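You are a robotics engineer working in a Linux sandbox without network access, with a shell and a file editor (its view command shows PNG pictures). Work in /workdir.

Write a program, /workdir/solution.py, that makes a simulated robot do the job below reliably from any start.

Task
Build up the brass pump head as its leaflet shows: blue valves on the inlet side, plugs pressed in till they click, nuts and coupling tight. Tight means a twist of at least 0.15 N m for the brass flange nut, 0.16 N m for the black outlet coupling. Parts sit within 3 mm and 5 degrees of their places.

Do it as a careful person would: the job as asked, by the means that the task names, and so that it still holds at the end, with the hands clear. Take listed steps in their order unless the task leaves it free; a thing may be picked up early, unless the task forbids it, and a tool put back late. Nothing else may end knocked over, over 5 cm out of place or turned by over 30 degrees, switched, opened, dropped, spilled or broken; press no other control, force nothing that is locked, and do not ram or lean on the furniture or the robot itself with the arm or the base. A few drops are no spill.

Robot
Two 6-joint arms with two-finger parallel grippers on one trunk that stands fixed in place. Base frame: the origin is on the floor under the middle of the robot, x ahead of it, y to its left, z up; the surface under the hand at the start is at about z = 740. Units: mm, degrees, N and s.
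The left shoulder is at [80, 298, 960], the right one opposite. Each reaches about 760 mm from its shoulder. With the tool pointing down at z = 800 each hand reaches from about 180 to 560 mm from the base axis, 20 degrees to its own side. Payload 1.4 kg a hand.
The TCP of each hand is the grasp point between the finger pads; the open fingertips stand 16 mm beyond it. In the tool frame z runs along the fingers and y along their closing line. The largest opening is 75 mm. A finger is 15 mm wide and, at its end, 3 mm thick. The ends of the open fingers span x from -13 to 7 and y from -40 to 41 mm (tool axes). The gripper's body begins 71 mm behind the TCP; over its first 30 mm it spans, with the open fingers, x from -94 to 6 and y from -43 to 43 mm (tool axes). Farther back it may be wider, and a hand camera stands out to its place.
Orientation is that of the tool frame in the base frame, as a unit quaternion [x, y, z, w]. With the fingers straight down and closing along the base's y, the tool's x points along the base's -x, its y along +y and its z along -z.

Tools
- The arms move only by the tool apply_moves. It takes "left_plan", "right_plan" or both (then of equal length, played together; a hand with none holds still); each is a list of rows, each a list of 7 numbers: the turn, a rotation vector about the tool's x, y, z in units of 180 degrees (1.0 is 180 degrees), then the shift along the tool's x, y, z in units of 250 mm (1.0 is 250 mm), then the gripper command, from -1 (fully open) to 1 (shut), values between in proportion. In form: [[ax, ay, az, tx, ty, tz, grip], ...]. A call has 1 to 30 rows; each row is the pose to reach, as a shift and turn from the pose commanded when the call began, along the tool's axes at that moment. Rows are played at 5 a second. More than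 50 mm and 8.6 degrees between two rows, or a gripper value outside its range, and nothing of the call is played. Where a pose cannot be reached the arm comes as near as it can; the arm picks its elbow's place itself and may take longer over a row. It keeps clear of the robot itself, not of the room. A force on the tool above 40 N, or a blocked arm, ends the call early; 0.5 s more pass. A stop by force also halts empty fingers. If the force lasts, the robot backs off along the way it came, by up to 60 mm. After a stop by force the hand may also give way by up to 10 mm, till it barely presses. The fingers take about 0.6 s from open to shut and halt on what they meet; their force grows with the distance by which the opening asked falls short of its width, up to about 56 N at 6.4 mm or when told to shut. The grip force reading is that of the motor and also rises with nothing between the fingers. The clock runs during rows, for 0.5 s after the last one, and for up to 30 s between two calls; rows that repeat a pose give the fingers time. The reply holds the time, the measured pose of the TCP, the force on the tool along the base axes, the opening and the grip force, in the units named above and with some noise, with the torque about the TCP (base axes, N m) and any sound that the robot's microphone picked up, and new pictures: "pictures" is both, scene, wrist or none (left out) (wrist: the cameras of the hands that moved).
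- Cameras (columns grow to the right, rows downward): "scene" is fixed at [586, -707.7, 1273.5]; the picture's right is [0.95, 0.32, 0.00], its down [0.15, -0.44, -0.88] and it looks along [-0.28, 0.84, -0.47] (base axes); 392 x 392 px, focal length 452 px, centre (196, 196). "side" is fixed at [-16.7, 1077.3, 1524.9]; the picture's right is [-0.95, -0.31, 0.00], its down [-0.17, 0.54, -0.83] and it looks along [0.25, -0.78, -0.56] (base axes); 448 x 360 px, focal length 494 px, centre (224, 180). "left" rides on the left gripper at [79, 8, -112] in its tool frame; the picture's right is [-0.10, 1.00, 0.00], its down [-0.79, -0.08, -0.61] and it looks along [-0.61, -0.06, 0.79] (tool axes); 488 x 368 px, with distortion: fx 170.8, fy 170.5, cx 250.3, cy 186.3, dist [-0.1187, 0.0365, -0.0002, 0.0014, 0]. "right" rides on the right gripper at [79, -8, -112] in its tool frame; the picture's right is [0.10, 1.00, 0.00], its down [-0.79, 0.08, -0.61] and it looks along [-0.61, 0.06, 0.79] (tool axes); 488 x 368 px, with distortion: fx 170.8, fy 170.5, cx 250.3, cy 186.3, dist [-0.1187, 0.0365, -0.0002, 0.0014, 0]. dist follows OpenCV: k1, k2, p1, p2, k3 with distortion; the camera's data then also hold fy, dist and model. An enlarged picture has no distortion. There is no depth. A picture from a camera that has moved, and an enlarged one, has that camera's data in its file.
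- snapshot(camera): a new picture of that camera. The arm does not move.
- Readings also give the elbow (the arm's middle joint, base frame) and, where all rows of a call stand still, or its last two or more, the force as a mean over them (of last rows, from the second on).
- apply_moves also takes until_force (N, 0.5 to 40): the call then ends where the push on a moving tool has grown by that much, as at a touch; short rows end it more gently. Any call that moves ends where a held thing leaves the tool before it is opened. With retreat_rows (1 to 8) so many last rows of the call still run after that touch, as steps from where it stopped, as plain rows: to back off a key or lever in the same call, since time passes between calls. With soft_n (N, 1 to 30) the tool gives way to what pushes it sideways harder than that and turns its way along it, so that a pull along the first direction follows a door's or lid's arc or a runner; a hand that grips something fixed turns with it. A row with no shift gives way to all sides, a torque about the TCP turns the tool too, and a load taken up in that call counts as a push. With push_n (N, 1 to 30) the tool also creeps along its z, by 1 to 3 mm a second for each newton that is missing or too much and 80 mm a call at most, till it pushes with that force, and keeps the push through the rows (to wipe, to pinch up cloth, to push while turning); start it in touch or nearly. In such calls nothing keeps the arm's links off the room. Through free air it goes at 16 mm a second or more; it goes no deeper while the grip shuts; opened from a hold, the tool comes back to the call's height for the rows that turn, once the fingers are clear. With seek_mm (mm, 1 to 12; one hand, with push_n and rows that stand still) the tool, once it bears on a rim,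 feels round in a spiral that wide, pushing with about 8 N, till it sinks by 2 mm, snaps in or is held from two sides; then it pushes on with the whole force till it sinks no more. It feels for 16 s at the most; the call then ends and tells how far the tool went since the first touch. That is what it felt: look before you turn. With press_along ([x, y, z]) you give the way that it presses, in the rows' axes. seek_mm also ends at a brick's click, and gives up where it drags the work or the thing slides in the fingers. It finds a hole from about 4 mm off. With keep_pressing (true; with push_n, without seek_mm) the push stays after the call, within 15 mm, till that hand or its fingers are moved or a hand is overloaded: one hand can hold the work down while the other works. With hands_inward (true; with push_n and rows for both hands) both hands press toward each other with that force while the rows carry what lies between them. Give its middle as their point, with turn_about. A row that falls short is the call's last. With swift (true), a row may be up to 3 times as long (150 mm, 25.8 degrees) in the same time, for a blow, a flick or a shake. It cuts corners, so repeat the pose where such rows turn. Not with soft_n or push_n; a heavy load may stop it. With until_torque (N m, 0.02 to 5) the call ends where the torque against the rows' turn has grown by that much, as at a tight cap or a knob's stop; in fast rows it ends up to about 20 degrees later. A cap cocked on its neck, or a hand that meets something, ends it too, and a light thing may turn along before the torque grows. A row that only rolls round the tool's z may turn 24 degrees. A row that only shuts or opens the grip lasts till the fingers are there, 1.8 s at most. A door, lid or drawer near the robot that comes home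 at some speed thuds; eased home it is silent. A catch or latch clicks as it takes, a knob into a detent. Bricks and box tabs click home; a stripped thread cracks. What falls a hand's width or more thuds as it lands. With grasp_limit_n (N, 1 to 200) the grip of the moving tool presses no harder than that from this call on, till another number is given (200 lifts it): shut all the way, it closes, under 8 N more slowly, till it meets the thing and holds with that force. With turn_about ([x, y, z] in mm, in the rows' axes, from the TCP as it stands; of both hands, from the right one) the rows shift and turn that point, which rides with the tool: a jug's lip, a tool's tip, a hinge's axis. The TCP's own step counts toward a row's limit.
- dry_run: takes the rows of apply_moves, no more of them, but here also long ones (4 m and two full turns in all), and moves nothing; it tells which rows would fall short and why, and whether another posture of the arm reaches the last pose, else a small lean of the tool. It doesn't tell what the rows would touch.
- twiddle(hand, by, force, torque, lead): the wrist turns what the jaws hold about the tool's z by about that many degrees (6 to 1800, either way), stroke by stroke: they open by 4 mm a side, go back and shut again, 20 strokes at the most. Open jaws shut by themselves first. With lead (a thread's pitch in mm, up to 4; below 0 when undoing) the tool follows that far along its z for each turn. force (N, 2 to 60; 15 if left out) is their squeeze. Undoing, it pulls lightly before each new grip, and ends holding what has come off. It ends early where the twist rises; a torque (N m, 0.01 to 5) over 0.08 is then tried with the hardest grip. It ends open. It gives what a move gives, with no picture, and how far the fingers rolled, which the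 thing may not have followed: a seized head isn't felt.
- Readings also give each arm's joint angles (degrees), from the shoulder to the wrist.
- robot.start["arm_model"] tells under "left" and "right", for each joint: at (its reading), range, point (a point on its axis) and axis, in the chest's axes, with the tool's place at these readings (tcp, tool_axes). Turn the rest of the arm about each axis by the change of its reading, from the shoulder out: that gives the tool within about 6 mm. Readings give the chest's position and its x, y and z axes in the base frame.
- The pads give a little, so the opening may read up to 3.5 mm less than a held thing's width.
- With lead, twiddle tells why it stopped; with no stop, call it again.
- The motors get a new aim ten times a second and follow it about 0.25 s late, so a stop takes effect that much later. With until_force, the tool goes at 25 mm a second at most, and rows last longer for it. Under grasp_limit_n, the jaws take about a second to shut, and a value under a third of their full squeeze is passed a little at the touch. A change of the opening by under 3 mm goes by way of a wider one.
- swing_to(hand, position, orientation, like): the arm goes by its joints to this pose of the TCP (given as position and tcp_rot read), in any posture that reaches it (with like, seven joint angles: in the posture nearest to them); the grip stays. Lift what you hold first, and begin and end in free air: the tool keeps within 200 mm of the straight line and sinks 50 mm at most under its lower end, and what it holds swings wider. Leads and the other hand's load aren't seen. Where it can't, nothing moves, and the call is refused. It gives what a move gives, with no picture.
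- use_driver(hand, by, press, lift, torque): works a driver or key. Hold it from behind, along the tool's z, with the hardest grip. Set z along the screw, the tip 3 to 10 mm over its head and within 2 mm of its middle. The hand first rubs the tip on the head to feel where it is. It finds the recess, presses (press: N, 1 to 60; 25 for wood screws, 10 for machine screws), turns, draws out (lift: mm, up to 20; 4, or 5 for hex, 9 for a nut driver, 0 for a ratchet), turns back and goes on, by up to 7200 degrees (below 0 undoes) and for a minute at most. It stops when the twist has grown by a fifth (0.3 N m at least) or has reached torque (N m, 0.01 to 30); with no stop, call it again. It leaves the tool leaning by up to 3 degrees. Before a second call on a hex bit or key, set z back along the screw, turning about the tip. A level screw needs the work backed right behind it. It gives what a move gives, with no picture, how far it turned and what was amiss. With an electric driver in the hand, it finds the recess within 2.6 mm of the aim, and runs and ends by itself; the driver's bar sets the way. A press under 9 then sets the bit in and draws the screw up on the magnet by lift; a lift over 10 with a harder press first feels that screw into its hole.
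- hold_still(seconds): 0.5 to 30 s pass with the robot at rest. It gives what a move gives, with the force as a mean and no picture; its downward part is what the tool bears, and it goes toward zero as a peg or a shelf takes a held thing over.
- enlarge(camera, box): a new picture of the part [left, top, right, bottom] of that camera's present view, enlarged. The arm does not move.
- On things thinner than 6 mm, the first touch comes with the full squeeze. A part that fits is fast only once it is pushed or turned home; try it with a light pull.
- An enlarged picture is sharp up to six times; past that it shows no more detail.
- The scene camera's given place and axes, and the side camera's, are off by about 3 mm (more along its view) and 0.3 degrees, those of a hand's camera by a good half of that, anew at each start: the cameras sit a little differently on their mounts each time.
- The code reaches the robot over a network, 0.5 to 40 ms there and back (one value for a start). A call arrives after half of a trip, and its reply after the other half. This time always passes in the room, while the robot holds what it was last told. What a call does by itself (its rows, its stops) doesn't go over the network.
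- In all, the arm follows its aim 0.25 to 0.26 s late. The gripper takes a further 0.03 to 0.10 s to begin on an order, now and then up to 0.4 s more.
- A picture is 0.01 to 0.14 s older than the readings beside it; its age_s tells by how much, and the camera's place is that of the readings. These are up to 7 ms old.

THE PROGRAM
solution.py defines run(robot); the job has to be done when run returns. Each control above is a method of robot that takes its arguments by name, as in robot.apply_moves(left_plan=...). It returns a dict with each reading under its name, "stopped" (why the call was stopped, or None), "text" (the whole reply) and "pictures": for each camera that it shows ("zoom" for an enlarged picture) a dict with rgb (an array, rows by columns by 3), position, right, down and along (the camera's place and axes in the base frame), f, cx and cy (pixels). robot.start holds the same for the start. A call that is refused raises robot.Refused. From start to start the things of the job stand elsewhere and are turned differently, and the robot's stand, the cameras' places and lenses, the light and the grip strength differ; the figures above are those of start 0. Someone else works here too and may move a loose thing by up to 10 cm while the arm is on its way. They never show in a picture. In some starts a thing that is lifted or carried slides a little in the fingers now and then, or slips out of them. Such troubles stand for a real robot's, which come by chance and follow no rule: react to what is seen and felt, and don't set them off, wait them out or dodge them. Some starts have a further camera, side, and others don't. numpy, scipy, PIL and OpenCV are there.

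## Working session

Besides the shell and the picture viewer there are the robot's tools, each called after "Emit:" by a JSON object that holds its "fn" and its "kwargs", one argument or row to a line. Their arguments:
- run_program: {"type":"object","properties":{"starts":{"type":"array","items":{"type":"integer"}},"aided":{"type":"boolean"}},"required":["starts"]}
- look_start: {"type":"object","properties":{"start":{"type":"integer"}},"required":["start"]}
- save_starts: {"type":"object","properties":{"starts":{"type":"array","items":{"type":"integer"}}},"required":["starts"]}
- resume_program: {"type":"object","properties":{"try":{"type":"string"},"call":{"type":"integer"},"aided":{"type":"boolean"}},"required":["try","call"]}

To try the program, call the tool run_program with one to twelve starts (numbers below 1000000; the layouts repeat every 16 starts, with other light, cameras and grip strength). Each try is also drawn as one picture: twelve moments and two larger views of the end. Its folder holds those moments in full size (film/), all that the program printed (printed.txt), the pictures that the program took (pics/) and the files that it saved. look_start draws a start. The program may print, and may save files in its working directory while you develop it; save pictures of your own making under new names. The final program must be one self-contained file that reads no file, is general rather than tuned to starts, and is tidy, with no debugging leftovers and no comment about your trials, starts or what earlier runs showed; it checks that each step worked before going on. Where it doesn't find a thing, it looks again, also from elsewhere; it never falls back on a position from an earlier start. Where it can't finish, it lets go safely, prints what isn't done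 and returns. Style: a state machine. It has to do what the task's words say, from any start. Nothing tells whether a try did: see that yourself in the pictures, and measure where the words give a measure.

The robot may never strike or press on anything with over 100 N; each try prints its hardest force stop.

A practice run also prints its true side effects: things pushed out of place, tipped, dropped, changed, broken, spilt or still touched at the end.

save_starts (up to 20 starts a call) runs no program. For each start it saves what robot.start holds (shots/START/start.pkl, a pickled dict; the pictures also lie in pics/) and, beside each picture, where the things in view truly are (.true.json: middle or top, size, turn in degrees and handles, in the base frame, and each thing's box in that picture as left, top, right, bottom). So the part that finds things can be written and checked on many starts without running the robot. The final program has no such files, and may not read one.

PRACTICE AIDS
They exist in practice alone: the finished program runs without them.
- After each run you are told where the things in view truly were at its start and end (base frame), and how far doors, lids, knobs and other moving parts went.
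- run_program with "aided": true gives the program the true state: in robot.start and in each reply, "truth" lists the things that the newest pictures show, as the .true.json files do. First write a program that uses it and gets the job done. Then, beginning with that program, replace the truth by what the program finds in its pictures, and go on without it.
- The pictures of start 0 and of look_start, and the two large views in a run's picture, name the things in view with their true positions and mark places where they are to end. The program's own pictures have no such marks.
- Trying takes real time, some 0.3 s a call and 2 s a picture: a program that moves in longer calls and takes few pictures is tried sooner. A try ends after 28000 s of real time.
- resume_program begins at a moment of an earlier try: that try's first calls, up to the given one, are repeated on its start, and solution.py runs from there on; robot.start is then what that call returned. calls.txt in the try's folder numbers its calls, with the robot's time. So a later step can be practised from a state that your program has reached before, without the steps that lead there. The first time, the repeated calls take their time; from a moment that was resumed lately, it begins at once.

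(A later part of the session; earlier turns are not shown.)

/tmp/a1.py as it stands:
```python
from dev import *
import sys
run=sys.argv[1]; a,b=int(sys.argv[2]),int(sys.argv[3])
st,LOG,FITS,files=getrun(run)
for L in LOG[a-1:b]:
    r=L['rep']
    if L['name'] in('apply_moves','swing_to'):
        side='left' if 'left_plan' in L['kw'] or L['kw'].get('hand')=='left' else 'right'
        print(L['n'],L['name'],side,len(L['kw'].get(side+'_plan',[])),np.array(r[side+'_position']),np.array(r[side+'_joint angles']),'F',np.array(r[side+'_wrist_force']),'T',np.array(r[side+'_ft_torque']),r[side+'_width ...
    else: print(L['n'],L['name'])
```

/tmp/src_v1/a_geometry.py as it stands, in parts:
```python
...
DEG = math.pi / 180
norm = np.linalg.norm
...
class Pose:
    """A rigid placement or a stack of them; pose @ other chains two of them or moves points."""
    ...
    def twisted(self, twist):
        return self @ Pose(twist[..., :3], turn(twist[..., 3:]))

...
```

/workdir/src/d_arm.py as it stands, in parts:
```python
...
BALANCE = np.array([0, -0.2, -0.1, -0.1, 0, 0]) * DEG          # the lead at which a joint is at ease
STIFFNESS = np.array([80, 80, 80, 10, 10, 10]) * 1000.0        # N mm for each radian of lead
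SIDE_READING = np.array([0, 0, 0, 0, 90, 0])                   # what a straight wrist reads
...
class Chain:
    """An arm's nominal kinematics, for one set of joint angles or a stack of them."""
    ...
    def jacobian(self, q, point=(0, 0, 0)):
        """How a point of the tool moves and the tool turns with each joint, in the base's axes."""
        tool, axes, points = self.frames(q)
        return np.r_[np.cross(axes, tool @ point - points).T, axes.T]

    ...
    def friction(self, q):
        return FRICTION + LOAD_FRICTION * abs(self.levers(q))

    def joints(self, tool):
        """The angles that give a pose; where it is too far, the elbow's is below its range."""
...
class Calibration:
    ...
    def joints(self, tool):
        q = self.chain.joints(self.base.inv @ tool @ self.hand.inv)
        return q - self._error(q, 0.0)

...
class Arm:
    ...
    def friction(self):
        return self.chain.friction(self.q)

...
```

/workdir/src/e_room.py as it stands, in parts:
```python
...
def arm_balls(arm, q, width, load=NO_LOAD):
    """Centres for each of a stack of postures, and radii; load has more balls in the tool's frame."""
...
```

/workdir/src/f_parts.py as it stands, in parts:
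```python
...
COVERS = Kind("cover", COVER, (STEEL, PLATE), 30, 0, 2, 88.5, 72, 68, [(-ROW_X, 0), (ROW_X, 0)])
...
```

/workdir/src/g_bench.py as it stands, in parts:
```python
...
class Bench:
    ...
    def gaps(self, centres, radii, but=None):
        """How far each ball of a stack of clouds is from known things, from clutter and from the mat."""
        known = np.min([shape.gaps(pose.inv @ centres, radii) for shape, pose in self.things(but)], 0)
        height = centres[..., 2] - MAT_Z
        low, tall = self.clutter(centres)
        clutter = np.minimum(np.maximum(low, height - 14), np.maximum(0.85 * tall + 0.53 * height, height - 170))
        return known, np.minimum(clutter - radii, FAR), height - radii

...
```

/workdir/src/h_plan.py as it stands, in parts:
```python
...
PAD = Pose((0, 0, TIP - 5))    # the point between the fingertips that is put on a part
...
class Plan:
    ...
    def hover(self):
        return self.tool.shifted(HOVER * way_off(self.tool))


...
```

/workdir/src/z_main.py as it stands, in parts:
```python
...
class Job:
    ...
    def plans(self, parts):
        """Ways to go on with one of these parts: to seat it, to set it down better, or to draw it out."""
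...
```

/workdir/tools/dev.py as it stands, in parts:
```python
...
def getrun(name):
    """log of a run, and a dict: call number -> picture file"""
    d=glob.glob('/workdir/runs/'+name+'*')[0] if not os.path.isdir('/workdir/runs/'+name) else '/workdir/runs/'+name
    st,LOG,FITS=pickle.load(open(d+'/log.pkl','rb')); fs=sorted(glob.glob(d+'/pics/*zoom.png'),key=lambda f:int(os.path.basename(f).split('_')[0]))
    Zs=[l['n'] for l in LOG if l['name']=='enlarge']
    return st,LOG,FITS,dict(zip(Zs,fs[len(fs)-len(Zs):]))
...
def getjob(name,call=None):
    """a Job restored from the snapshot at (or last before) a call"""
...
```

View /workdir/view/a.png

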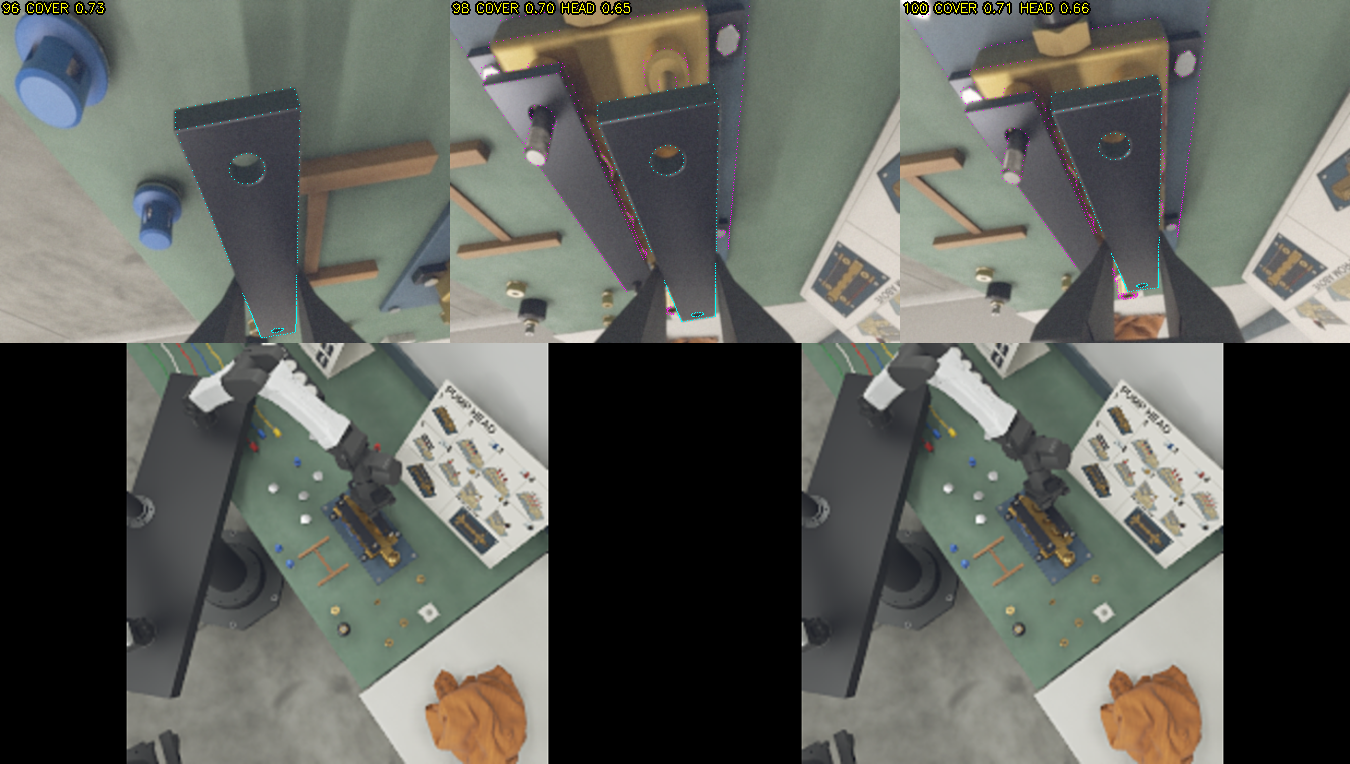

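```bash
cd /workdir && cat > /tmp/a3.py <<'E'
from dev import *
import glob
rows=[]
for run in [r.split('/')[1] for r in sorted(glob.glob('runs/017_*')+glob.glob('runs/016_*'))]:
    st,LOG,FITS,files=getrun(run)
    ch={s:Chain([60,300 if s=='left' else -300,960]) for s in('left','right')}; cmd={}
    for L in LOG:
        r=L['rep']
        if L['name']=='swing_to': s=L['kw']['hand']; cmd[s]=Pose(L['kw']['position'],Rotation.from_quat(L['kw']['orientation']).as_matrix())
        if L['name']=='apply_moves':
            s='left' if 'left_plan' in L['kw'] else 'right'
            if s not in cmd: continue
            R=np.array(L['kw'][s+'_plan']); P=cmd[s].twisted(np.c_[R[:,3:6]*250,R[:,:3]*np.pi]); A=ch[s].joints(P); cmd[s]=P[-1]
            m=st['arm_model'][s]['axis'][0][2]; sg=np.array([m,1,1,1,m,m]); q=(np.delete(r[s+'_joint angles'],2)-SIDE_READING)*sg*DEG
            if len(A)>5 and norm(A[-1]-A[-2])<1e-6 and r[s+'_position'][2]>838:
                w=r[s+'_width']; held=R[-1,6]>.99 and w>5
                J=ch[s].jacobian(q,PAD.p)[2]
                rows.append((run,L['n'],w if held else 0,A[-1]-q,np.sign(A[-1]-A[-4])*(abs(A[-1]-A[-4])>.3*DEG),J,ch[s].friction(q)))
for name,sel in (('none',lambda w:w==0),('cover',lambda w:29<w<31)):
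    print(name)
    for j in (1,2,3,4):
        D=[(r[3][j]-BALANCE[j],r[4][j]*r[6][j],r[5][j]/STIFFNESS[j],r[4][j]*abs(r[5][j])/STIFFNESS[j]) for r in rows if sel(r[2]) and r[4][j]!=0 and abs(r[3][j])<4.5*DEG]
        D=np.array(D); c=np.linalg.lstsq(D[:,1:],D[:,0],rcond=None)[0]; print(j,len(D),c,np.degrees((D[:,0]-D[:,1:]@c).std()))
        c=np.linalg.lstsq(D[:,1:3],D[:,0],rcond=None)[0]; print('    ',c,np.degrees((D[:,0]-D[:,1:3]@c).std()))
for r in rows:
    if 29<r[2]<31: print(r[0][-2:],r[1],np.degrees(r[3]-BALANCE)[1:5].round(1),r[4][1:5],np.degrees(r[6])[1:5].round(1),np.degrees(r[5]/STIFFNESS)[1:5].round(2))
E
./py /tmp/a3.py | head -60
```

```text
none
1 225 [ 1.29 -0.63 -1.1 ] 0.6450946269499397
     [ 1.06 -0.6 ] 0.6459464452929472
2 214 [ 1.09 -0.11 -0.79] 0.44548250027079267
     [ 0.92 -0.11] 0.44593456116479513
3 195 [ 1.24  0.12 -0.81] 0.3971628403443472
     [ 1.02 -0.2 ] 0.40777171937152173
4 30 [ 0.78 -0.39  0.88] 0.22173334294279443
     [0.82 0.26] 0.22719160476471156
cover
1 24 [-0.68  0.95  7.77] 0.9478572761499688
     [1.08 1.24] 0.9603783794801906
2 20 [0.15 2.22 5.24] 0.39345530723270405
     [1.3  2.09] 0.4054914147736977
3 71 [ 1.13  3.88 -0.78] 0.45027717769763537
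     [1.02 3.32] 0.454311892999111
4 65 [ 1.41  5.32 -1.35] 0.712493196064561
     [1.26 4.41] 0.7120374868481775
32 77 [ 0.4 -1.2  0.8  0.6] [ 1. -1.  1.  0.] [1.4 0.8 0.7 0.7] [-0.28 -0.16  0.14  0.03]
32 79 [-1.2  0.6 -0.2  0. ] [-0.  1. -1. -0.] [1.4 0.8 0.7 0.7] [-0.28 -0.16  0.13  0.03]
32 81 [-0.4 -0.1 -0.2  0.7] [-0. -0. -1.  1.] [1.4 0.8 0.7 0.7] [-0.28 -0.16  0.13  0.02]
32 82 [-0.4 -0.1 -0.2  0.7] [-0.  0. -1.  1.] [1.4 0.8 0.7 0.7] [-0.28 -0.16  0.13  0.03]
32 159 [-0.1 -0.9 -1.6  3.2] [ 1. -1. -1.  1.] [1.4 0.9 0.8 0.8] [-0.3  -0.2  -0.34  0.53]
32 161 [ 1.   0.7 -1.3  1.6] [ 0.  1. -1.  1.] [1.4 0.9 0.8 0.8] [-0.3  -0.2  -0.36  0.54]
32 163 [ 0.5  0.2 -1.9  2.5] [ 0.  0. -1.  1.] [1.4 0.9 0.8 0.8] [-0.31 -0.2  -0.37  0.54]
32 164 [ 0.5  0.2 -2.4  3.3] [-0. -0. -1.  1.] [1.4 0.9 0.8 0.8] [-0.31 -0.2  -0.38  0.54]
32 165 [ 0.4  0.1 -2.5  3.9] [ 0.  0. -1.  1.] [1.4 0.9 0.8 0.8] [-0.31 -0.2  -0.38  0.54]
32 166 [ 0.3  0.1 -0.6  3.9] [-0. -0.  0.  1.] [1.4 0.9 0.8 0.8] [-0.31 -0.2  -0.37  0.53]
32 167 [ 0.3  0.1 -2.5  4. ] [-0.  0. -1.  1.] [1.4 0.9 0.8 0.8] [-0.31 -0.2  -0.38  0.53]
33 109 [-0.1 -1.1 -0.7  0.9] [ 1. -1.  1.  1.] [1.5 0.9 0.7 0.7] [-0.34 -0.2  -0.19  0.05]
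33 113 [-0.6  0.1 -1.4 -0.3] [ 0.  0. -1. -0.] [1.5 0.9 0.7 0.7] [-0.34 -0.2  -0.22  0.04]
33 114 [-0.6 -0.1 -1.6 -0.4] [-0.  0. -1. -1.] [1.5 0.9 0.7 0.7] [-0.34 -0.2  -0.22  0.04]
33 115 [-0.6 -0.1 -1.4 -0.1] [-0.  0. -1. -0.] [1.5 0.9 0.7 0.7] [-0.34 -0.2  -0.23  0.04]
33 116 [-0.6 -0.1 -0.3 -0.2] [-0.  0. -0. -1.] [1.5 0.9 0.7 0.7] [-0.34 -0.21 -0.23  0.04]
33 117 [-0.6 -0.2 -1.2 -0. ] [ 0. -0. -1. -1.] [1.5 0.9 0.7 0.7] [-0.34 -0.21 -0.24  0.04]
40 75 [ 1.  -2.1 -0.2  0.8] [ 1. -1. -0.  1.] [1.6 0.9 0.7 0.7] [-0.35 -0.2  -0.2   0.03]
40 79 [ 0.1 -0.5 -1.3  0.3] [-0.  0. -1.  0.] [1.6 0.9 0.7 0.7] [-0.35 -0.21 -0.23  0.03]
40 80 [ 0.1 -0.4 -1.3  0.4] [-0. -0. -1.  0.] [1.6 0.9 0.7 0.7] [-0.36 -0.21 -0.24  0.03]
40 97 [ 0.4 -1.3 -2.4  0.9] [ 1. -1. -1.  1.] [1.6 0.9 0.9 0.7] [-0.36 -0.23 -0.43  0.04]
40 99 [-1.4  0.5 -4.6  1. ] [-0.  1. -1.  0.] [1.5 0.9 0.8 0.7] [-0.36 -0.23 -0.41  0.04]
40 101 [-0.6 -0.5 -8.3  0.5] [-0.  0. -1.  0.] [1.5 0.9 0.9 0.7] [-0.36 -0.23 -0.42  0.03]
40 102 [ -0.6  -1.3 -10.9   2.1] [ 0. -0. -1.  1.] [1.5 0.9 0.9 0.7] [-0.36 -0.23 -0.44  0.03]
40 104 [  0.1  -1.6 -15.7   3.6] [-0.  0. -1.  1.] [1.5 0.9 0.9 0.7] [-0.36 -0.23 -0.47  0.06]
40 105 [  0.1  -0.3 -19.4   3.8] [ 0.  0. -1.  1.] [1.5 0.9 0.9 0.7] [-0.36 -0.23 -0.47  0.08]
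40 118 [-2.   1.1 -3.5  1.2] [-1.  1. -1.  1.] [1.5 0.9 1.  0.7] [-0.36 -0.24 -0.62  0.17]
40 120 [-0.3 -0.2 -5.4  1.9] [ 0. -0. -1.  1.] [1.5 0.9 1.  0.7] [-0.36 -0.24 -0.64  0.16]
40 121 [-0.3 -0.6 -7.1  2.4] [ 0. -0. -1.  1.] [1.5 0.9 1.  0.7] [-0.36 -0.24 -0.65  0.17]
40 122 [-0.2 -0.5 -9.   2.9] [-0.  0. -1.  1.] [1.5 0.9 1.  0.7] [-0.36 -0.25 -0.66  0.18]
40 123 [-0.  -0.1 -4.   1.5] [ 0.  0. -1.  1.] [1.5 1.  1.1 0.7] [-0.38 -0.27 -0.82  0.19]
40 124 [ 0.2 -0.4 -3.3  1.5] [-0.  0. -1.  1.] [1.5 1.  1.  0.7] [-0.37 -0.25 -0.71  0.18]
40 125 [ 2.7 -0.3 -0.6  0.3] [ 1.  0. -0.  0.] [1.5 0.9 1.  0.7] [-0.37 -0.25 -0.68  0.19]
40 129 [-0.6 -0.6 -1.8 -0.9] [ 0.  0. -1. -1.] [1.5 0.9 1.  0.7] [-0.36 -0.25 -0.65  0.17]
40 130 [-0.6 -0.1 -3.1 -0.3] [ 0.  0. -1.  0.] [1.5 0.9 1.  0.7] [-0.36 -0.25 -0.65  0.17]
40 131 [-0.6  0.2 -3.7 -0.1] [-0.  0. -1. -1.] [1.5 1.  1.  0.7] [-0.37 -0.25 -0.66  0.16]
40 132 [-0.6 -0.1 -3.4  0. ] [-0.  0. -1. -1.] [1.5 1.  1.  0.7] [-0.37 -0.25 -0.66  0.16]
40 133 [ 2.5 -0.1 -0.2  0. ] [ 1. -0.  0.  0.] [1.5 0.9 1.  0.7] [-0.37 -0.24 -0.65  0.16]
40 135 [-2.2  1.4 -2.5  1.4] [-1.  1. -1.  1.] [1.5 0.9 1.  0.7] [-0.36 -0.24 -0.65  0.17]
40 137 [-0.5  0.  -3.1  1.4] [ 0.  0. -1.  1.] [1.5 0.9 1.  0.7] [-0.36 -0.24 -0.65  0.18]
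40 138 [-0.5  0.  -3.5  1.7] [ 0.  0. -1.  1.] [1.5 0.9 1.  0.7] [-0.36 -0.25 -0.67  0.18]
40 139 [-0.5  0.  -3.6  0.2] [-0.  0. -1.  0.] [1.5 0.9 1.  0.7] [-0.36 -0.25 -0.67  0.18]Exception ignored on flushing sys.stdout:
BrokenPipeError: [Errno 32] Broken pipe
```

```bash
cd /workdir && for s in 33 42; do echo == $s; sed -n '/CHOOSE cover/,$p' runs/017_start$s/notes.txt | grep -v "trim" | cut -c1-200 | head -36; done
```

```text
== 33
[67 68s] CHOOSE cover (-27.0, 0)
[67 68s]   plan left 11.06 [-30. 40. 108. 13. 37. 43.] lean 41
[67 68s] APPROACH
[75 81s]   identify cover 0.74 [372.3 15.7 754.8] tilt 0 heading 8
[75 81s]   plan left 11.18 [-26. 41. 113. 3. 48. 40.] lean 52
[75 81s] GRASP
[77 90s]   down [0.58 0.56 -0.01]
[79 92s]   width 30.20
[81 93s]   held 0.42 [-1.4 -0. 1. -0.9 0.6 0.7] slid 0.43 [-1.5 0.1 1. -0.9 1.3 0.8]
[81 93s] CARRY
[83 96s]   held 0.29 [-0. 0.5 0.4 -0.1 0.6 0.3] slid 0.31 [1.4 0. 12.6 2.7 -10. 10.]
[83 96s]   sight 0.68 594 [-1.09 0.06 -2.26]
[84 97s]    >> apply_moves stopped in row 1 (left hand): the held thing left the tool; the commanded pose is now the measured one
[85 97s] MISHAP the left arm was stopped: stopped in row 1 (left hand): the held thing left the tool; the commanded pose is now the measured one
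[85 97s] RECOVER
[89 101s]   seated 0.29 211 [0.17 0.16 25.81]
[91 103s]   seated 0.27 215 [0.06 0.05 33.07]
[93 106s] MISHAP the cover isn't in its place
[93 106s] RECOVER
[93 106s] SEARCH
[97 109s]   identify cover 0.68 [408.7 21.6 753.5] tilt 1 heading 7
[97 109s] CHOOSE cover (-27.0, 0)
[97 109s]   plan left 6.80 [-37. 44. 95. 26. 12. 48.] lean 21
[97 109s] APPROACH
[102 112s]   identify cover 0.66 [410.1 21.7 753.2] tilt 1 heading 7
[102 112s]   plan left 6.91 [-37. 45. 94. 26. 12. 48.] lean 21
[102 112s] GRASP
[104 120s]   down [-0.75 -1.27 0.53]
[106 122s]   width 30.40
[108 124s]   held 0.72 [-1.9 0.5 -0.1 0.3 0.5 0.1] slid 0.75 [-2.3 0.7 0.3 0.4 5.4 0.1]
[108 124s] CARRY
[110 126s]   held 0.72 [-0.1 -0.2 -0.3 -0.2 0.4 -0.1] slid 0.73 [-0.6 -0.1 -0.1 -0.1 5.4 -0.1]
[112 128s]   held 0.72 [0.1 -0.1 -0.2 -1.5 0.4 -0.3] slid 0.73 [-0.4 -0. 0. -1.5 5.3 -0.3]
[118 139s]   peck 0 [1.16 0.81 -14.22] [0.95 0.94] -0.53 -12.98
[119 141s]   in -1.87
[125 146s]   sight 0.52 942 [-0.17 -0.52 -0.15]
== 42
[65 65s] CHOOSE cover (-27.0, 0)
[65 65s]   plan left 6.30 [-42. 43. 95. 25. 14. 40.] lean 20
[65 65s] APPROACH
[71 78s]   identify cover 0.77 [389.4 0.3 754.9] tilt 0 heading 4
[71 78s]   plan left 5.69 [-41. 43. 95. 25. 14. 40.] lean 20
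[71 78s] GRASP
[73 84s]   down [-1.24 -1.29 1.04]
[75 86s]   width 29.50
[77 88s]   held 0.76 [-0.6 -0.2 0.8 -0.2 0. 0.3] slid 0.76 [-0.6 -0.1 1. -0.2 0.1 0.3]
[77 88s] CARRY
[79 90s]   held 0.76 [0. 0. -0.1 0.1 -0.1 -0.] slid 0.76 [0.1 0. -0. 0.1 -0.7 -0.]
[81 92s]   held 0.74 [0.1 -0.1 -0. -1.1 -0.1 0.1] slid 0.74 [0.1 -0.1 -0.1 -1.2 -0.4 0.1]
[81 92s]   sight 0.73 494 [0.6 0.99 -0.39]
[87 103s]   peck 0 [-1.88 1.94 -1.13] [0.51 0.3] 0.02 -0.73
[90 106s]   held 0.74 [-0.1 -0.1 -0.2 -1. -0.1 -0.1] slid 0.74 [0.1 -0.2 -0.3 -1.1 -1.4 -0.1]
[96 116s]   peck 1 [-0.95 -0.58 -13.76] [1.12 0.66] -0.06 -12.89
[97 118s]   in 3.54
[105 125s] MISHAP the cover isn't in its place
[105 125s] RECOVER
[106 127s] SEARCH
[109 129s] CHOOSE cover (-27.0, 0)
[109 129s]   plan left 5.47 [-50. 29. 120. 13. 12. 31.] lean 20
[109 129s] APPROACH
[114 132s]   identify cover 0.81 [288.6 14.4 754.] tilt 1 heading 5
[114 132s]   plan left 5.69 [-51. 29. 120. 11. 12. 30.] lean 20
[114 132s] GRASP
[116 140s]   down [-1.21 -1.23 0.46]
[118 142s]   width 29.50
[120 144s]   held 0.58 [-0. 0.1 -3.3 -1.9 -0.4 -0.3] slid 0.60 [0. -0.3 -5.4 -1.1 -2.1 -0.3]
[120 144s] CARRY
[122 147s]   held 0.55 [0.7 1.1 1. 0.8 0. -0.1] slid 0.58 [1.2 1.8 2.1 1.1 -4.8 -0.2]
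[122 147s]   sight 0.74 488 [-0.79 -1.18 -0.11]
[123 149s]    >> apply_moves stopped in row 6 (left hand): the held thing left the tool; the commanded pose is now the measured one
[124 150s] MISHAP the left arm was stopped: stopped in row 6 (left hand): the held thing left the tool; the commanded pose is now the measured one
[124 150s] RECOVER
[128 153s]   sight 0.54 1036 [0.54 0.75 -0.23]
```

```bash
cd /workdir && ./py tools/show.py 017_start33 70 97 4 330 && cp view/a.png view/b.png && ./py tools/show.py 017_start42 110 135 4 330; sed -n '/125 146s/,$p' runs/017_start33/notes.txt | grep -v trim | cut -c1-150 | head -30;  sed -n '/128 153s/,$p' runs/017_start42/notes.txt | grep -v trim | cut -c1-150 | head -22
```

```text
[125 146s]   sight 0.52 942 [-0.17 -0.52 -0.15]
[125 146s]   seated 0.76 234 [0.12 -0.65 -0.88]
[125 146s] CHOOSE cover (27.0, 0)
[125 146s]   plan None
[125 146s]   rakeplan None
[125 146s] SURVEY
[144 163s]   identify plug 0.56 [339. 452.6 753.4] tilt 95 heading -180
[145 163s]   identify blue valve 0.51 [422.2 453.4 749.9] tilt 78 heading 102
[166 188s]   parts [3, 3, 7, 1, 4, 1, 1] [503.16 32.6 740.]
[166 188s] CHOOSE cover (27.0, 0)
[166 188s]   plan None
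[166 188s]   rakeplan None
[166 188s] SURVEY
[183 205s]   identify cover 0.50 [219.9 -228.5 743.5] tilt 2 heading 0
[204 228s]   identify red valve 0.53 [380.2 429.5 750.5] tilt 81 heading 102
[205 228s]   parts [3, 3, 7, 1, 4, 1, 1] [503.16 32.6 740.]
[205 228s] CHOOSE cover (27.0, 0)
[205 228s]   plan None
[205 228s]   rakeplan None
[205 228s] SURVEY
[241 267s]   parts [3, 3, 7, 1, 4, 1, 1] [503.16 32.6 740.]
[241 267s] CHOOSE cover (27.0, 0)
[241 267s]   plan None
[241 267s]   rakeplan None
[241 267s] FINISH
[128 153s]   sight 0.54 1036 [0.54 0.75 -0.23]
[128 153s]   seated 0.75 209 [0.46 -0.7 -0.79]
[128 153s] CHOOSE cover (27.0, 0)
[128 153s] SURVEY
[132 156s]   identify cover 0.64 [415. 37.2 750.2] tilt 19 heading 0
[147 169s]   identify plug 0.53 [337.4 455.3 753.4] tilt 94 heading -179
[168 192s]   parts [3, 3, 6, 1, 4, 1, 1] [503.31 35.23 740.]
[168 192s] CHOOSE cover (27.0, 0)
[168 192s]   plan None
[168 192s]   rakeplan None
[168 192s] SURVEY
[208 232s]   parts [3, 3, 6, 1, 4, 1, 1] [503.31 35.23 740.]
[208 232s] CHOOSE cover (27.0, 0)
[208 232s]   plan None
[208 232s]   rakeplan None
[208 232s] SURVEY
[243 270s]   parts [3, 3, 6, 1, 4, 1, 1] [503.31 35.23 740.]
[243 270s] CHOOSE cover (27.0, 0)
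[243 270s]   plan None
[243 270s]   rakeplan None
[243 270s] FINISH
```

View /workdir/view/b.png

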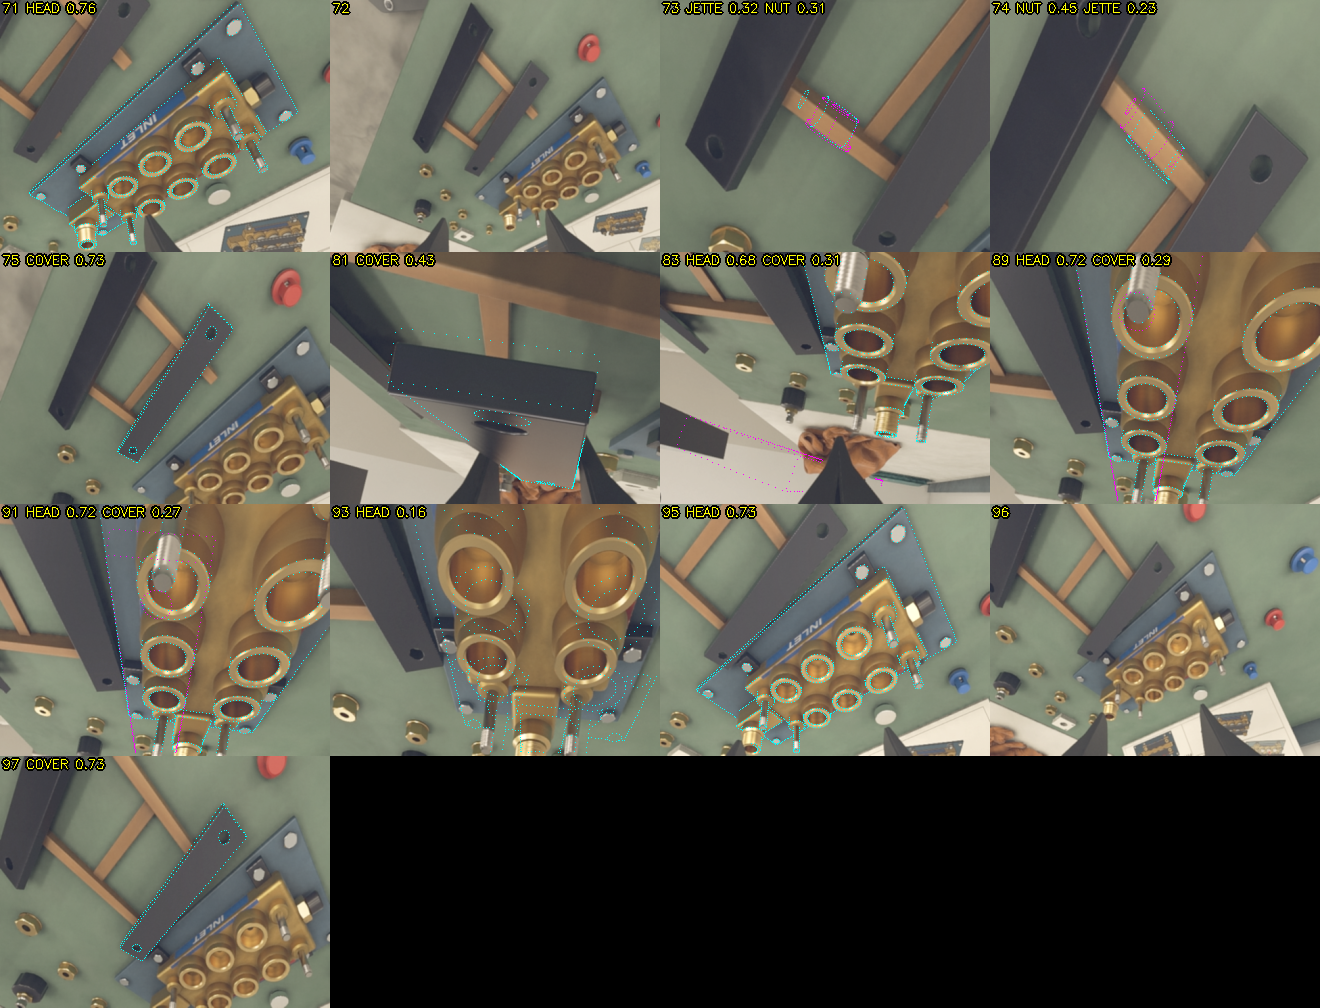

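View /workdir/view/a.png

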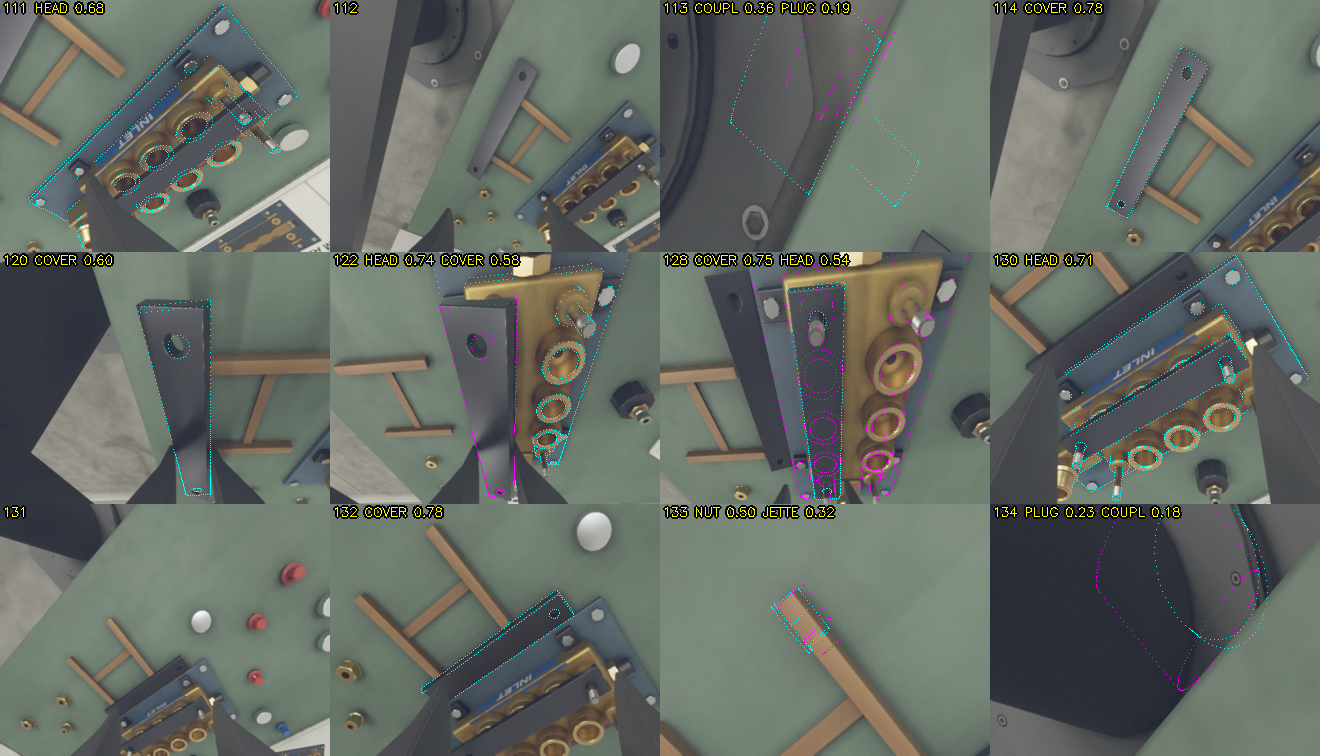

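```bash
cd /workdir && ./py tools/show.py 017_start42 90 109 4 330; for s in 32 47; do echo == $s; sed -n '/CHOOSE cover (27/,$p' runs/017_start$s/notes.txt | grep -v "trim" | cut -c1-200 | head -24; done; sed -n '/CHOOSE coupling/,$p' runs/017_start32/notes.txt | head -14 | cut -c1-150
```

```text
== 32
[88 105s] CHOOSE cover (27.0, 0)
[88 105s]   plan left 7.41 [-53. 20. 139. 1. 24. 44.] lean 30
[88 105s] APPROACH
[92 108s]   identify cover 0.75 [221.7 21.9 754.7] tilt 1 heading 170
[92 108s]   plan left 8.09 [-53. 21. 138. 1. 24. 44.] lean 30
[92 108s] GRASP
[92 108s] MISHAP the left arm finds no clear way
[92 108s] RECOVER
[93 111s] SEARCH
[96 113s] CHOOSE cover (27.0, 0)
[96 113s]   plan left 8.41 [-56. 23. 134. 1. 22. 41.] lean 30
[96 113s] APPROACH
[100 115s]   identify cover 0.76 [221. 23.1 754.4] tilt 1 heading 171
[100 115s]   plan right 8.31 [62. 29. 122. 13. -6. -12.] lean 20
[100 115s] APPROACH
[106 126s]   identify cover 0.64 [221.3 23.1 755.4] tilt 0 heading 171
[106 126s]   plan right 7.80 [62. 28. 122. 14. -6. -12.] lean 20
[106 126s] GRASP
[106 126s] MISHAP the right arm finds no clear way
[106 126s] RECOVER
[107 129s] SEARCH
[110 130s] CHOOSE cover (27.0, 0)
[110 130s]   plan right 8.18 [60. 25. 128. 12. -7. -14.] lean 20
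[110 130s] APPROACH
== 47
[86 100s] CHOOSE cover (27.0, 0)
[86 100s]   plan right 11.22 [33. 18. 143. 33. -3. 109.] lean 15
[86 100s] APPROACH
[92 104s]   identify cover 0.63 [193.3 -145.5 752.] tilt 5 heading 12
[92 104s]   plan right 9.57 [32. 18. 143. 34. -3. 109.] lean 15
[92 104s] GRASP
[92 104s] MISHAP the right arm finds no clear way
[92 104s] RECOVER
[93 108s] SEARCH
[97 110s] CHOOSE cover (27.0, 0)
[97 110s]   plan right 10.28 [23. 17. 149. 21. -40. -77.] lean 42
[97 110s] APPROACH
[103 113s]   identify cover 0.63 [193.4 -145.7 752.] tilt 5 heading 12
[103 113s]   plan right 10.51 [23. 17. 148. 21. -40. -77.] lean 42
[103 113s] GRASP
[103 113s] MISHAP the right arm finds no clear way
[103 113s] RECOVER
[104 118s] SEARCH
[108 120s] CHOOSE cover (27.0, 0)
[108 120s]   plan None
[108 120s]   plan None
[108 120s]   rakeplan right -16.57 [13. 26. 141. 44. 2. 90.] [168.67 -224.54 748.] [-0.49 -0.11 -0.87]
[108 120s] APPROACH
[114 124s]   identify cover 0.63 [193.2 -145.5 752.] tilt 5 heading 12
[233 315s] CHOOSE coupling (0.0, -128.0)
[233 315s]   plan right 4.67 [15. 11. 150. 23. 1. -25.] lean 0
[233 315s] APPROACH
[237 319s]   identify coupling 0.51 [216.7 -278.3 765.] tilt 0 heading 0
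[237 319s] MISHAP the coupling doesn't lie as it did
[237 319s] RECOVER
[238 323s] SEARCH
[243 325s]   identify coupling 0.62 [216.2 -277.2 764.9] tilt 0 heading 0
[244 325s] CHOOSE coupling (0.0, -128.0)
[244 325s]   plan right 4.68 [15. 11. 150. 23. 1. -25.] lean 0
[244 325s] APPROACH
[248 331s]   identify coupling 0.53 [217. -278.1 765.1] tilt 0 heading 0
[248 331s] MISHAP the coupling doesn't lie as it did
[248 331s] RECOVER
```

View /workdir/view/a.png

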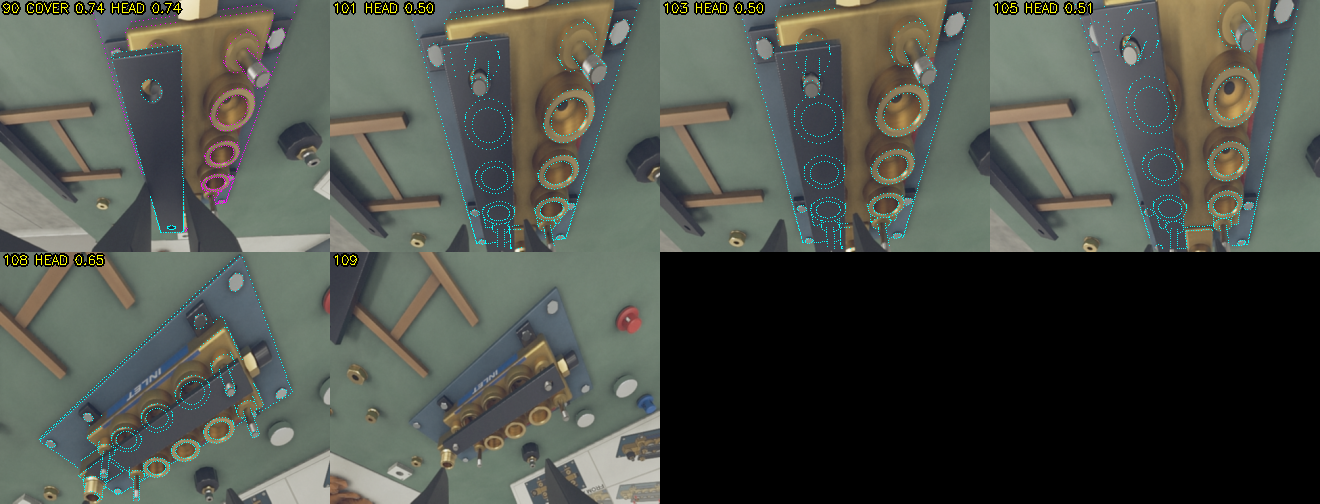

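```bash
cd /workdir && cat tools/dev.py | head -70; cat /tmp/pl.py; cat /tmp/cv1.py | head -30; cat > /tmp/a4.py <<'E'
from dev import *
import pickle
for run,call in (('017_start32',92),('017_start32',106),('017_start47',92),('017_start47',103)):
    j=getjob(run,call); b=j.bench
    part=[p for p in b.parts if p.kind is COVERS][0]
    plan=next(filter(None,j.plans([part]))); arm=plan.arm; goal=arm.calibration.joints(plan.hover)
    print(run,arm.side,np.degrees(arm.q).round(),np.degrees(goal).round(),plan.hover.p,arm.width)
    share=np.linspace(0,1,41)[:,None]; path=arm.q+(goal-arm.q)*share**2*(3-2*share)
    for w in (75,43):
        c,r=arm_balls(arm,path,w); G=np.array(b.gaps(c,r)); gaps=G.min(0)
        sp=gaps-np.minimum(np.minimum(gaps[0]+80*share,gaps[-1]+80-80*share)-4,16); i,k=np.unravel_index(sp.argmin(),sp.shape); print(w,sp.min(),i,k,c[i,k],G[:,i,k],gaps[-1].min())
E
./py /tmp/a4.py
```

```text
import sys,glob,os,time
sys.path.insert(0,'/workdir/tools')
from io_ import *
for _f in sorted(glob.glob('/workdir/src/[a-y]_*.py')): exec(compile(open(_f).read(),_f,'exec'))
def draw(view,items,im=None,scale=1):
    im=view.rgb.astype(np.uint8).copy() if im is None else im
    if scale!=1: im=cv2.resize(im,None,fx=scale,fy=scale,interpolation=cv2.INTER_CUBIC)
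    for shape,pose,col in items:
        pts,pix,n,s=visible_edges(view,shape,pose)
        for p,nn in zip(pix,n):
            t=np.array([nn[1],-nn[0]])*.7
            a=((p-t+.5)*scale-.5)*16;b=((p+t+.5)*scale-.5)*16
            cv2.line(im,(int(a[0]),int(a[1])),(int(b[0]),int(b[1])),col,1,cv2.LINE_AA,4)
    return im
def label(im,t,y=12):
    cv2.putText(im,t,(2,y),0,.42,(0,0,0),3);cv2.putText(im,t,(2,y),0,.42,(255,255,0),1); return im
PAL=np.array([[0,110,0],[70,110,160],[220,170,0],[255,0,0],[0,0,255],[0,0,0],[200,200,200],[150,70,30],[0,0,0]],np.float32)
def stuffim(view):
    s=view.stuff.copy(); s[...,STEEL]-=s[...,BLACK]*.7
    im=np.clip(s@PAL,0,255); im[view.hidden>0]=im[view.hidden>0]*.5+[60,0,60]; return im.astype(np.uint8)
def twdeg(t): return np.r_[t[:3],np.degrees(t[3:])]
def oldrun(d):
    """pictures of exp runs matched with their log entries"""
    st,LOG=pickle.load(open(d+'/log.pkl','rb')); fs=sorted(glob.glob(d+'/pics/*zoom.png')); out=[]; last=st; hist=[]
    for l in LOG:
        if 'left_position' in l['rep']: last=l['rep']; hist.append(l)
        if l['name']=='enlarge': out.append(dict(file=fs[len(out)],cam=l['kw']['camera'],rep=last,move=hist[-1] if hist else None))
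    return st,out
def getrun(name):
    """log of a run, and a dict: call number -> picture file"""
    d=glob.glob('/workdir/runs/'+name+'*')[0] if not os.path.isdir('/workdir/runs/'+name) else '/workdir/runs/'+name
    st,LOG,FITS=pickle.load(open(d+'/log.pkl','rb')); fs=sorted(glob.glob(d+'/pics/*zoom.png'),key=lambda f:int(os.path.basename(f).split('_')[0]))
    Zs=[l['n'] for l in LOG if l['name']=='enlarge']
    return st,LOG,FITS,dict(zip(Zs,fs[len(fs)-len(Zs):]))
def truth(s):
    T=json.load(open(glob.glob(f'/workdir/shots/{s%16}/pics/*scene.true.json')[0])); return T if isinstance(T,list) else T['things']
def note(*a): pass

class Fake:
    class Refused(Exception): pass
    def __init__(s,st): s.start=dict(st,pictures={c:dict(p,rgb=np.zeros(p['rgb'],np.uint8)) for c,p in st['pictures'].items()})
def getjob(name,call=None):
    """a Job restored from the snapshot at (or last before) a call"""
    if 'Job' not in globals(): exec(compile(open('/workdir/src/z_main.py').read(),'/workdir/src/z_main.py','exec'),globals())
    st,SN=pickle.load(open('/workdir/runs/'+name+'/snaps.pkl','rb')); S=SN[min(SN) if call is None else max(k for k in SN if k<=call)]
    j=Job(Fake(st)); b=j.bench=Bench(Pose(*S['head'])); b.parts=[Part(KINDS[k],Pose(p,R),s) for k,p,R,s in S['parts']]
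    b.clear=np.unpackbits(S['clear']).reshape(b.clear.shape)>0; b._chart(); left=[(KINDS[k],p) for k,p in S['steps']]
    if len(left)>10 or call:
        for s in j.steps[:[(s.kind,s.place) for s in j.steps].index(left[0])]: b.build_in(s.kind,s.place)
    j.steps=[Step(*s) for s in left]; j.arm=j.arms[S['arm']]
    for a,d in zip(j.arms,S['arms']):
        a.q,a.aim,a.opening,a.width=d['q'],d['aim'],d['opening'],d['width']; c=a.calibration; c.state,c.covariance,c.seen_at=d['state'],d['cov'],d['seen']
    return j
exec(compile(open('/workdir/src/z_main.py').read(),'/workdir/src/z_main.py','exec'))
np.set_printoptions(precision=2,suppress=True,linewidth=200)
from dev import *
for r in sys.argv[1:]:
    j=getjob(r); b=j.bench; j.steps=[Step(k,p) for k in KINDS for p in k.places]; print(r,b.head.p)
    while j.steps:
        t=time.time(); parts=sorted([p for p in b.parts if p.kind is j.kind],key=lambda p:norm(p.middle-j.seat.p)); n=0
        for n,p in enumerate(j.plans(parts)):
            if p: break
        if not parts or not p: print('  ',j.kind.name,'NONE',[x.middle for x in parts])
        else:
            held=p.tool.inv@p.part.pose; s=plan_strokes(b,j.arms,j.kind,j.step.place) if j.kind.twist else None
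            if p.cost>7 or n or s: print('  ',j.kind.name,n,p.part.middle.round(),p.arm.side,round(p.cost,1),'lean',round(180-p.tool.tilt/DEG),f'{time.time()-t:.1f}s',s and (s.arm.side,round(s.lean/DEG),round((s.first-s.last)/DEG),round(float(s.cost),1)))
            b.parts.remove(p.part)
        b.build_in(j.kind,j.steps.pop(0).place)
from dev import *
ims=[]
def getview(r,n,w=75):
    st,LOG,FITS,F=getrun(r); l=LOG[n-1]; v=View(dict(l['rep']['pictures']['zoom'],rgb=np.array(Image.open(F[n]).convert('RGB'))),Pose(*l['cam'][:2]))
    m=Pose((79,8 if l['kw']['camera']=='left' else -8,-112),turn(rotvec(np.array([[-.1,1,0],[-.79,-.08,-.61],[-.61,-.06,.79]] if l['kw']['camera']=='left' else [[.1,1,0],[-.79,.08,-.61],[-.61,.06,.79]]).T)))
    for g in gripper_pieces(w): v.hide(m.inv@g,2.)
    return v
for r,n,w in [('015_start27',16,75),('015_start27',17,75),('015_start27',210,43),('015_start19',170,43),('015_start23',151,43),('015_start22',177,43)]:
    v=getview(r,n,w); s=int(r.split('start')[1]); best=None
    c0=v.on_level(v.size/2,756)
    t=min([t for t in truth(s) if 'cover' in t['name']],key=lambda t:norm(np.array(t['centre'])-c0)); c=np.array(t['centre'])
    R=[match(v,p,6,5) for p,h in resting_parts(COVERS,c,(t['yaw']+90)*DEG)]
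    print(r,n,v.size,[(round(p.score,2),(p.middle-c).round(1).tolist(),round(p.pose.tilt/DEG)) for p in R])
    v.rgb=(v.rgb/255)**.6*255
    k=520/max(v.size); ims.append(label(draw(v,[(COVER,v.pose.inv@R[0].pose,(0,255,255)),(COVER,v.pose.inv@R[1].pose,(255,0,255))],scale=k),f'{r} {n}'))
tile(ims,'view/a.png',3)
017_start32 left [-59.   7.  97.  67.   2.   2.] [-53.  12. 135.  13.  24.  44.] [222.64  27.33 809.18] 74.9
75 -7.335048003975782 33 43 [180.7   49.32 861.07] [  8.66  25.   111.57] 4.494432179233224
43 3.914092751844791 39 45 [191.98  31.23 862.04] [ 19.91  25.   112.54] 19.76926697938806
017_start32 right [62. 16. 86. 70.  0.  4.] [ 62.  22. 119.  23.  -6. -13.] [220.74  19.36 810.77] 74.9
75 -9.334044677656493 32 92 [176.67  20.46 855.88] [  6.67  25.   108.88] -0.1882133202479963
43 -0.1364187558912704 37 98 [188.36  12.35 856.2 ] [ 15.86  25.   106.7 ] 15.540937659918622
017_start47 right [ 56.  -3. 109.  74.   2. -24.] [ 30.  11. 137.  47.  -3. 107.] [ 208.61 -145.2   807.97] 74.6
75 -16.756496668224912 30 0 [ 163.74 -153.28  826.2 ] [-0.76 25.   84.7 ] 2.4469747634617818
43 -5.885088889181247 26 0 [ 174.61 -146.    841.29] [10.11 25.   99.79] 17.979206687230175
017_start47 right [ 55.  -4. 110.  74.   2. -25.] [ 30.  11. 137.  47.  -3. 107.] [ 208.69 -145.39  808.02] 74.6
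75 -16.56920639702534 30 0 [ 163.93 -153.56  826.56] [-0.57 25.   85.06] 2.5286388461787226
43 -5.699897413953721 26 0 [ 174.8  -146.28  841.93] [ 10.3   25.   100.43] 18.042881537949867
```

```bash
cd /workdir && ./py tools/show.py 017_start32 236 248 4 330; sed -n '/114 124s/,$p' runs/017_start47/notes.txt | cut -c1-260 | head -24; ./py /tmp/a1.py 017_start47 114 124
```

```text
[114 124s]   identify cover 0.63 [193.2 -145.5 752.] tilt 5 heading 12
[114 124s]   plan right 14.27 [36. 20. 138. 32. -24. -65.] lean 28
[114 124s] APPROACH
[119 129s]   identify cover 0.65 [193.3 -145.4 752.1] tilt 5 heading 12
[119 129s]   plan None
[119 129s]   plan None
[119 129s]   rakeplan right -16.53 [13. 26. 141. 44. 2. 90.] [168.48 -224.17 748.] [-0.49 -0.11 -0.87]
[119 129s] APPROACH
[125 133s]   identify cover 0.65 [193.4 -145.2 752.1] tilt 5 heading 12
[125 133s]   plan None
[125 133s]   plan None
[125 133s]   rakeplan right -16.58 [13. 26. 141. 44. 2. 90.] [168.7 -224.07 748.] [-0.49 -0.11 -0.87]
[125 133s] RAKE
[126 143s]    >> apply_moves right hand out of reach, approached as far as the arm can: row 20 (row 20: the arm would meet the robot's body; short by 10.0 mm and 10.0 degrees)
[128 147s]    >> apply_moves right hand out of reach, approached as far as the arm can: row 17 (row 17: the arm would meet the robot's body; short by 7.0 mm and 1.0 degrees)
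[130 149s]    >> apply_moves right hand out of reach, approached as far as the arm can: row 1 (row 1: the arm would meet the robot's body; short by 28.0 mm and 7.0 degrees)
[131 150s]   behind [158.63 -220.26 860.49] [-13.03 4.28 113.72]
[133 151s]    >> apply_moves right hand out of reach, approached as far as the arm can: row 2 (row 2: the arm would meet the robot's body; short by 6.0 mm and 1.0 degrees)
[134 151s]    >> refused apply_moves row 1 steps farther than a row can; nothing moved
[134 151s] MISHAP row 1 steps farther than a row can; nothing moved
[134 151s] RECOVER
[135 153s] SEARCH
[140 158s] CHOOSE cover (27.0, 0)
[140 158s]   plan None
114 enlarge
115 apply_moves right 4 [ 199.9 -134.   972.2] [ 55.7  -3.3   0.  109.7  73.7  91.4 -24.1] F [-1.2 -1.7  1. ] T [-0.04 -0.01  0.11] 74.6  
116 enlarge
117 enlarge
118 enlarge
119 enlarge
120 apply_moves right 4 [ 200.7 -135.4  972.6] [ 55.6  -3.4   0.  109.7  73.9  91.8 -24.2] F [-1.  -1.3 -2.9] T [0.05 0.08 0.  ] 74.6  
121 enlarge
122 enlarge
123 enlarge
124 enlarge
```

View /workdir/view/a.png

```text
The path /workdir/view/a.png does not exist. Please provide a valid path.
```

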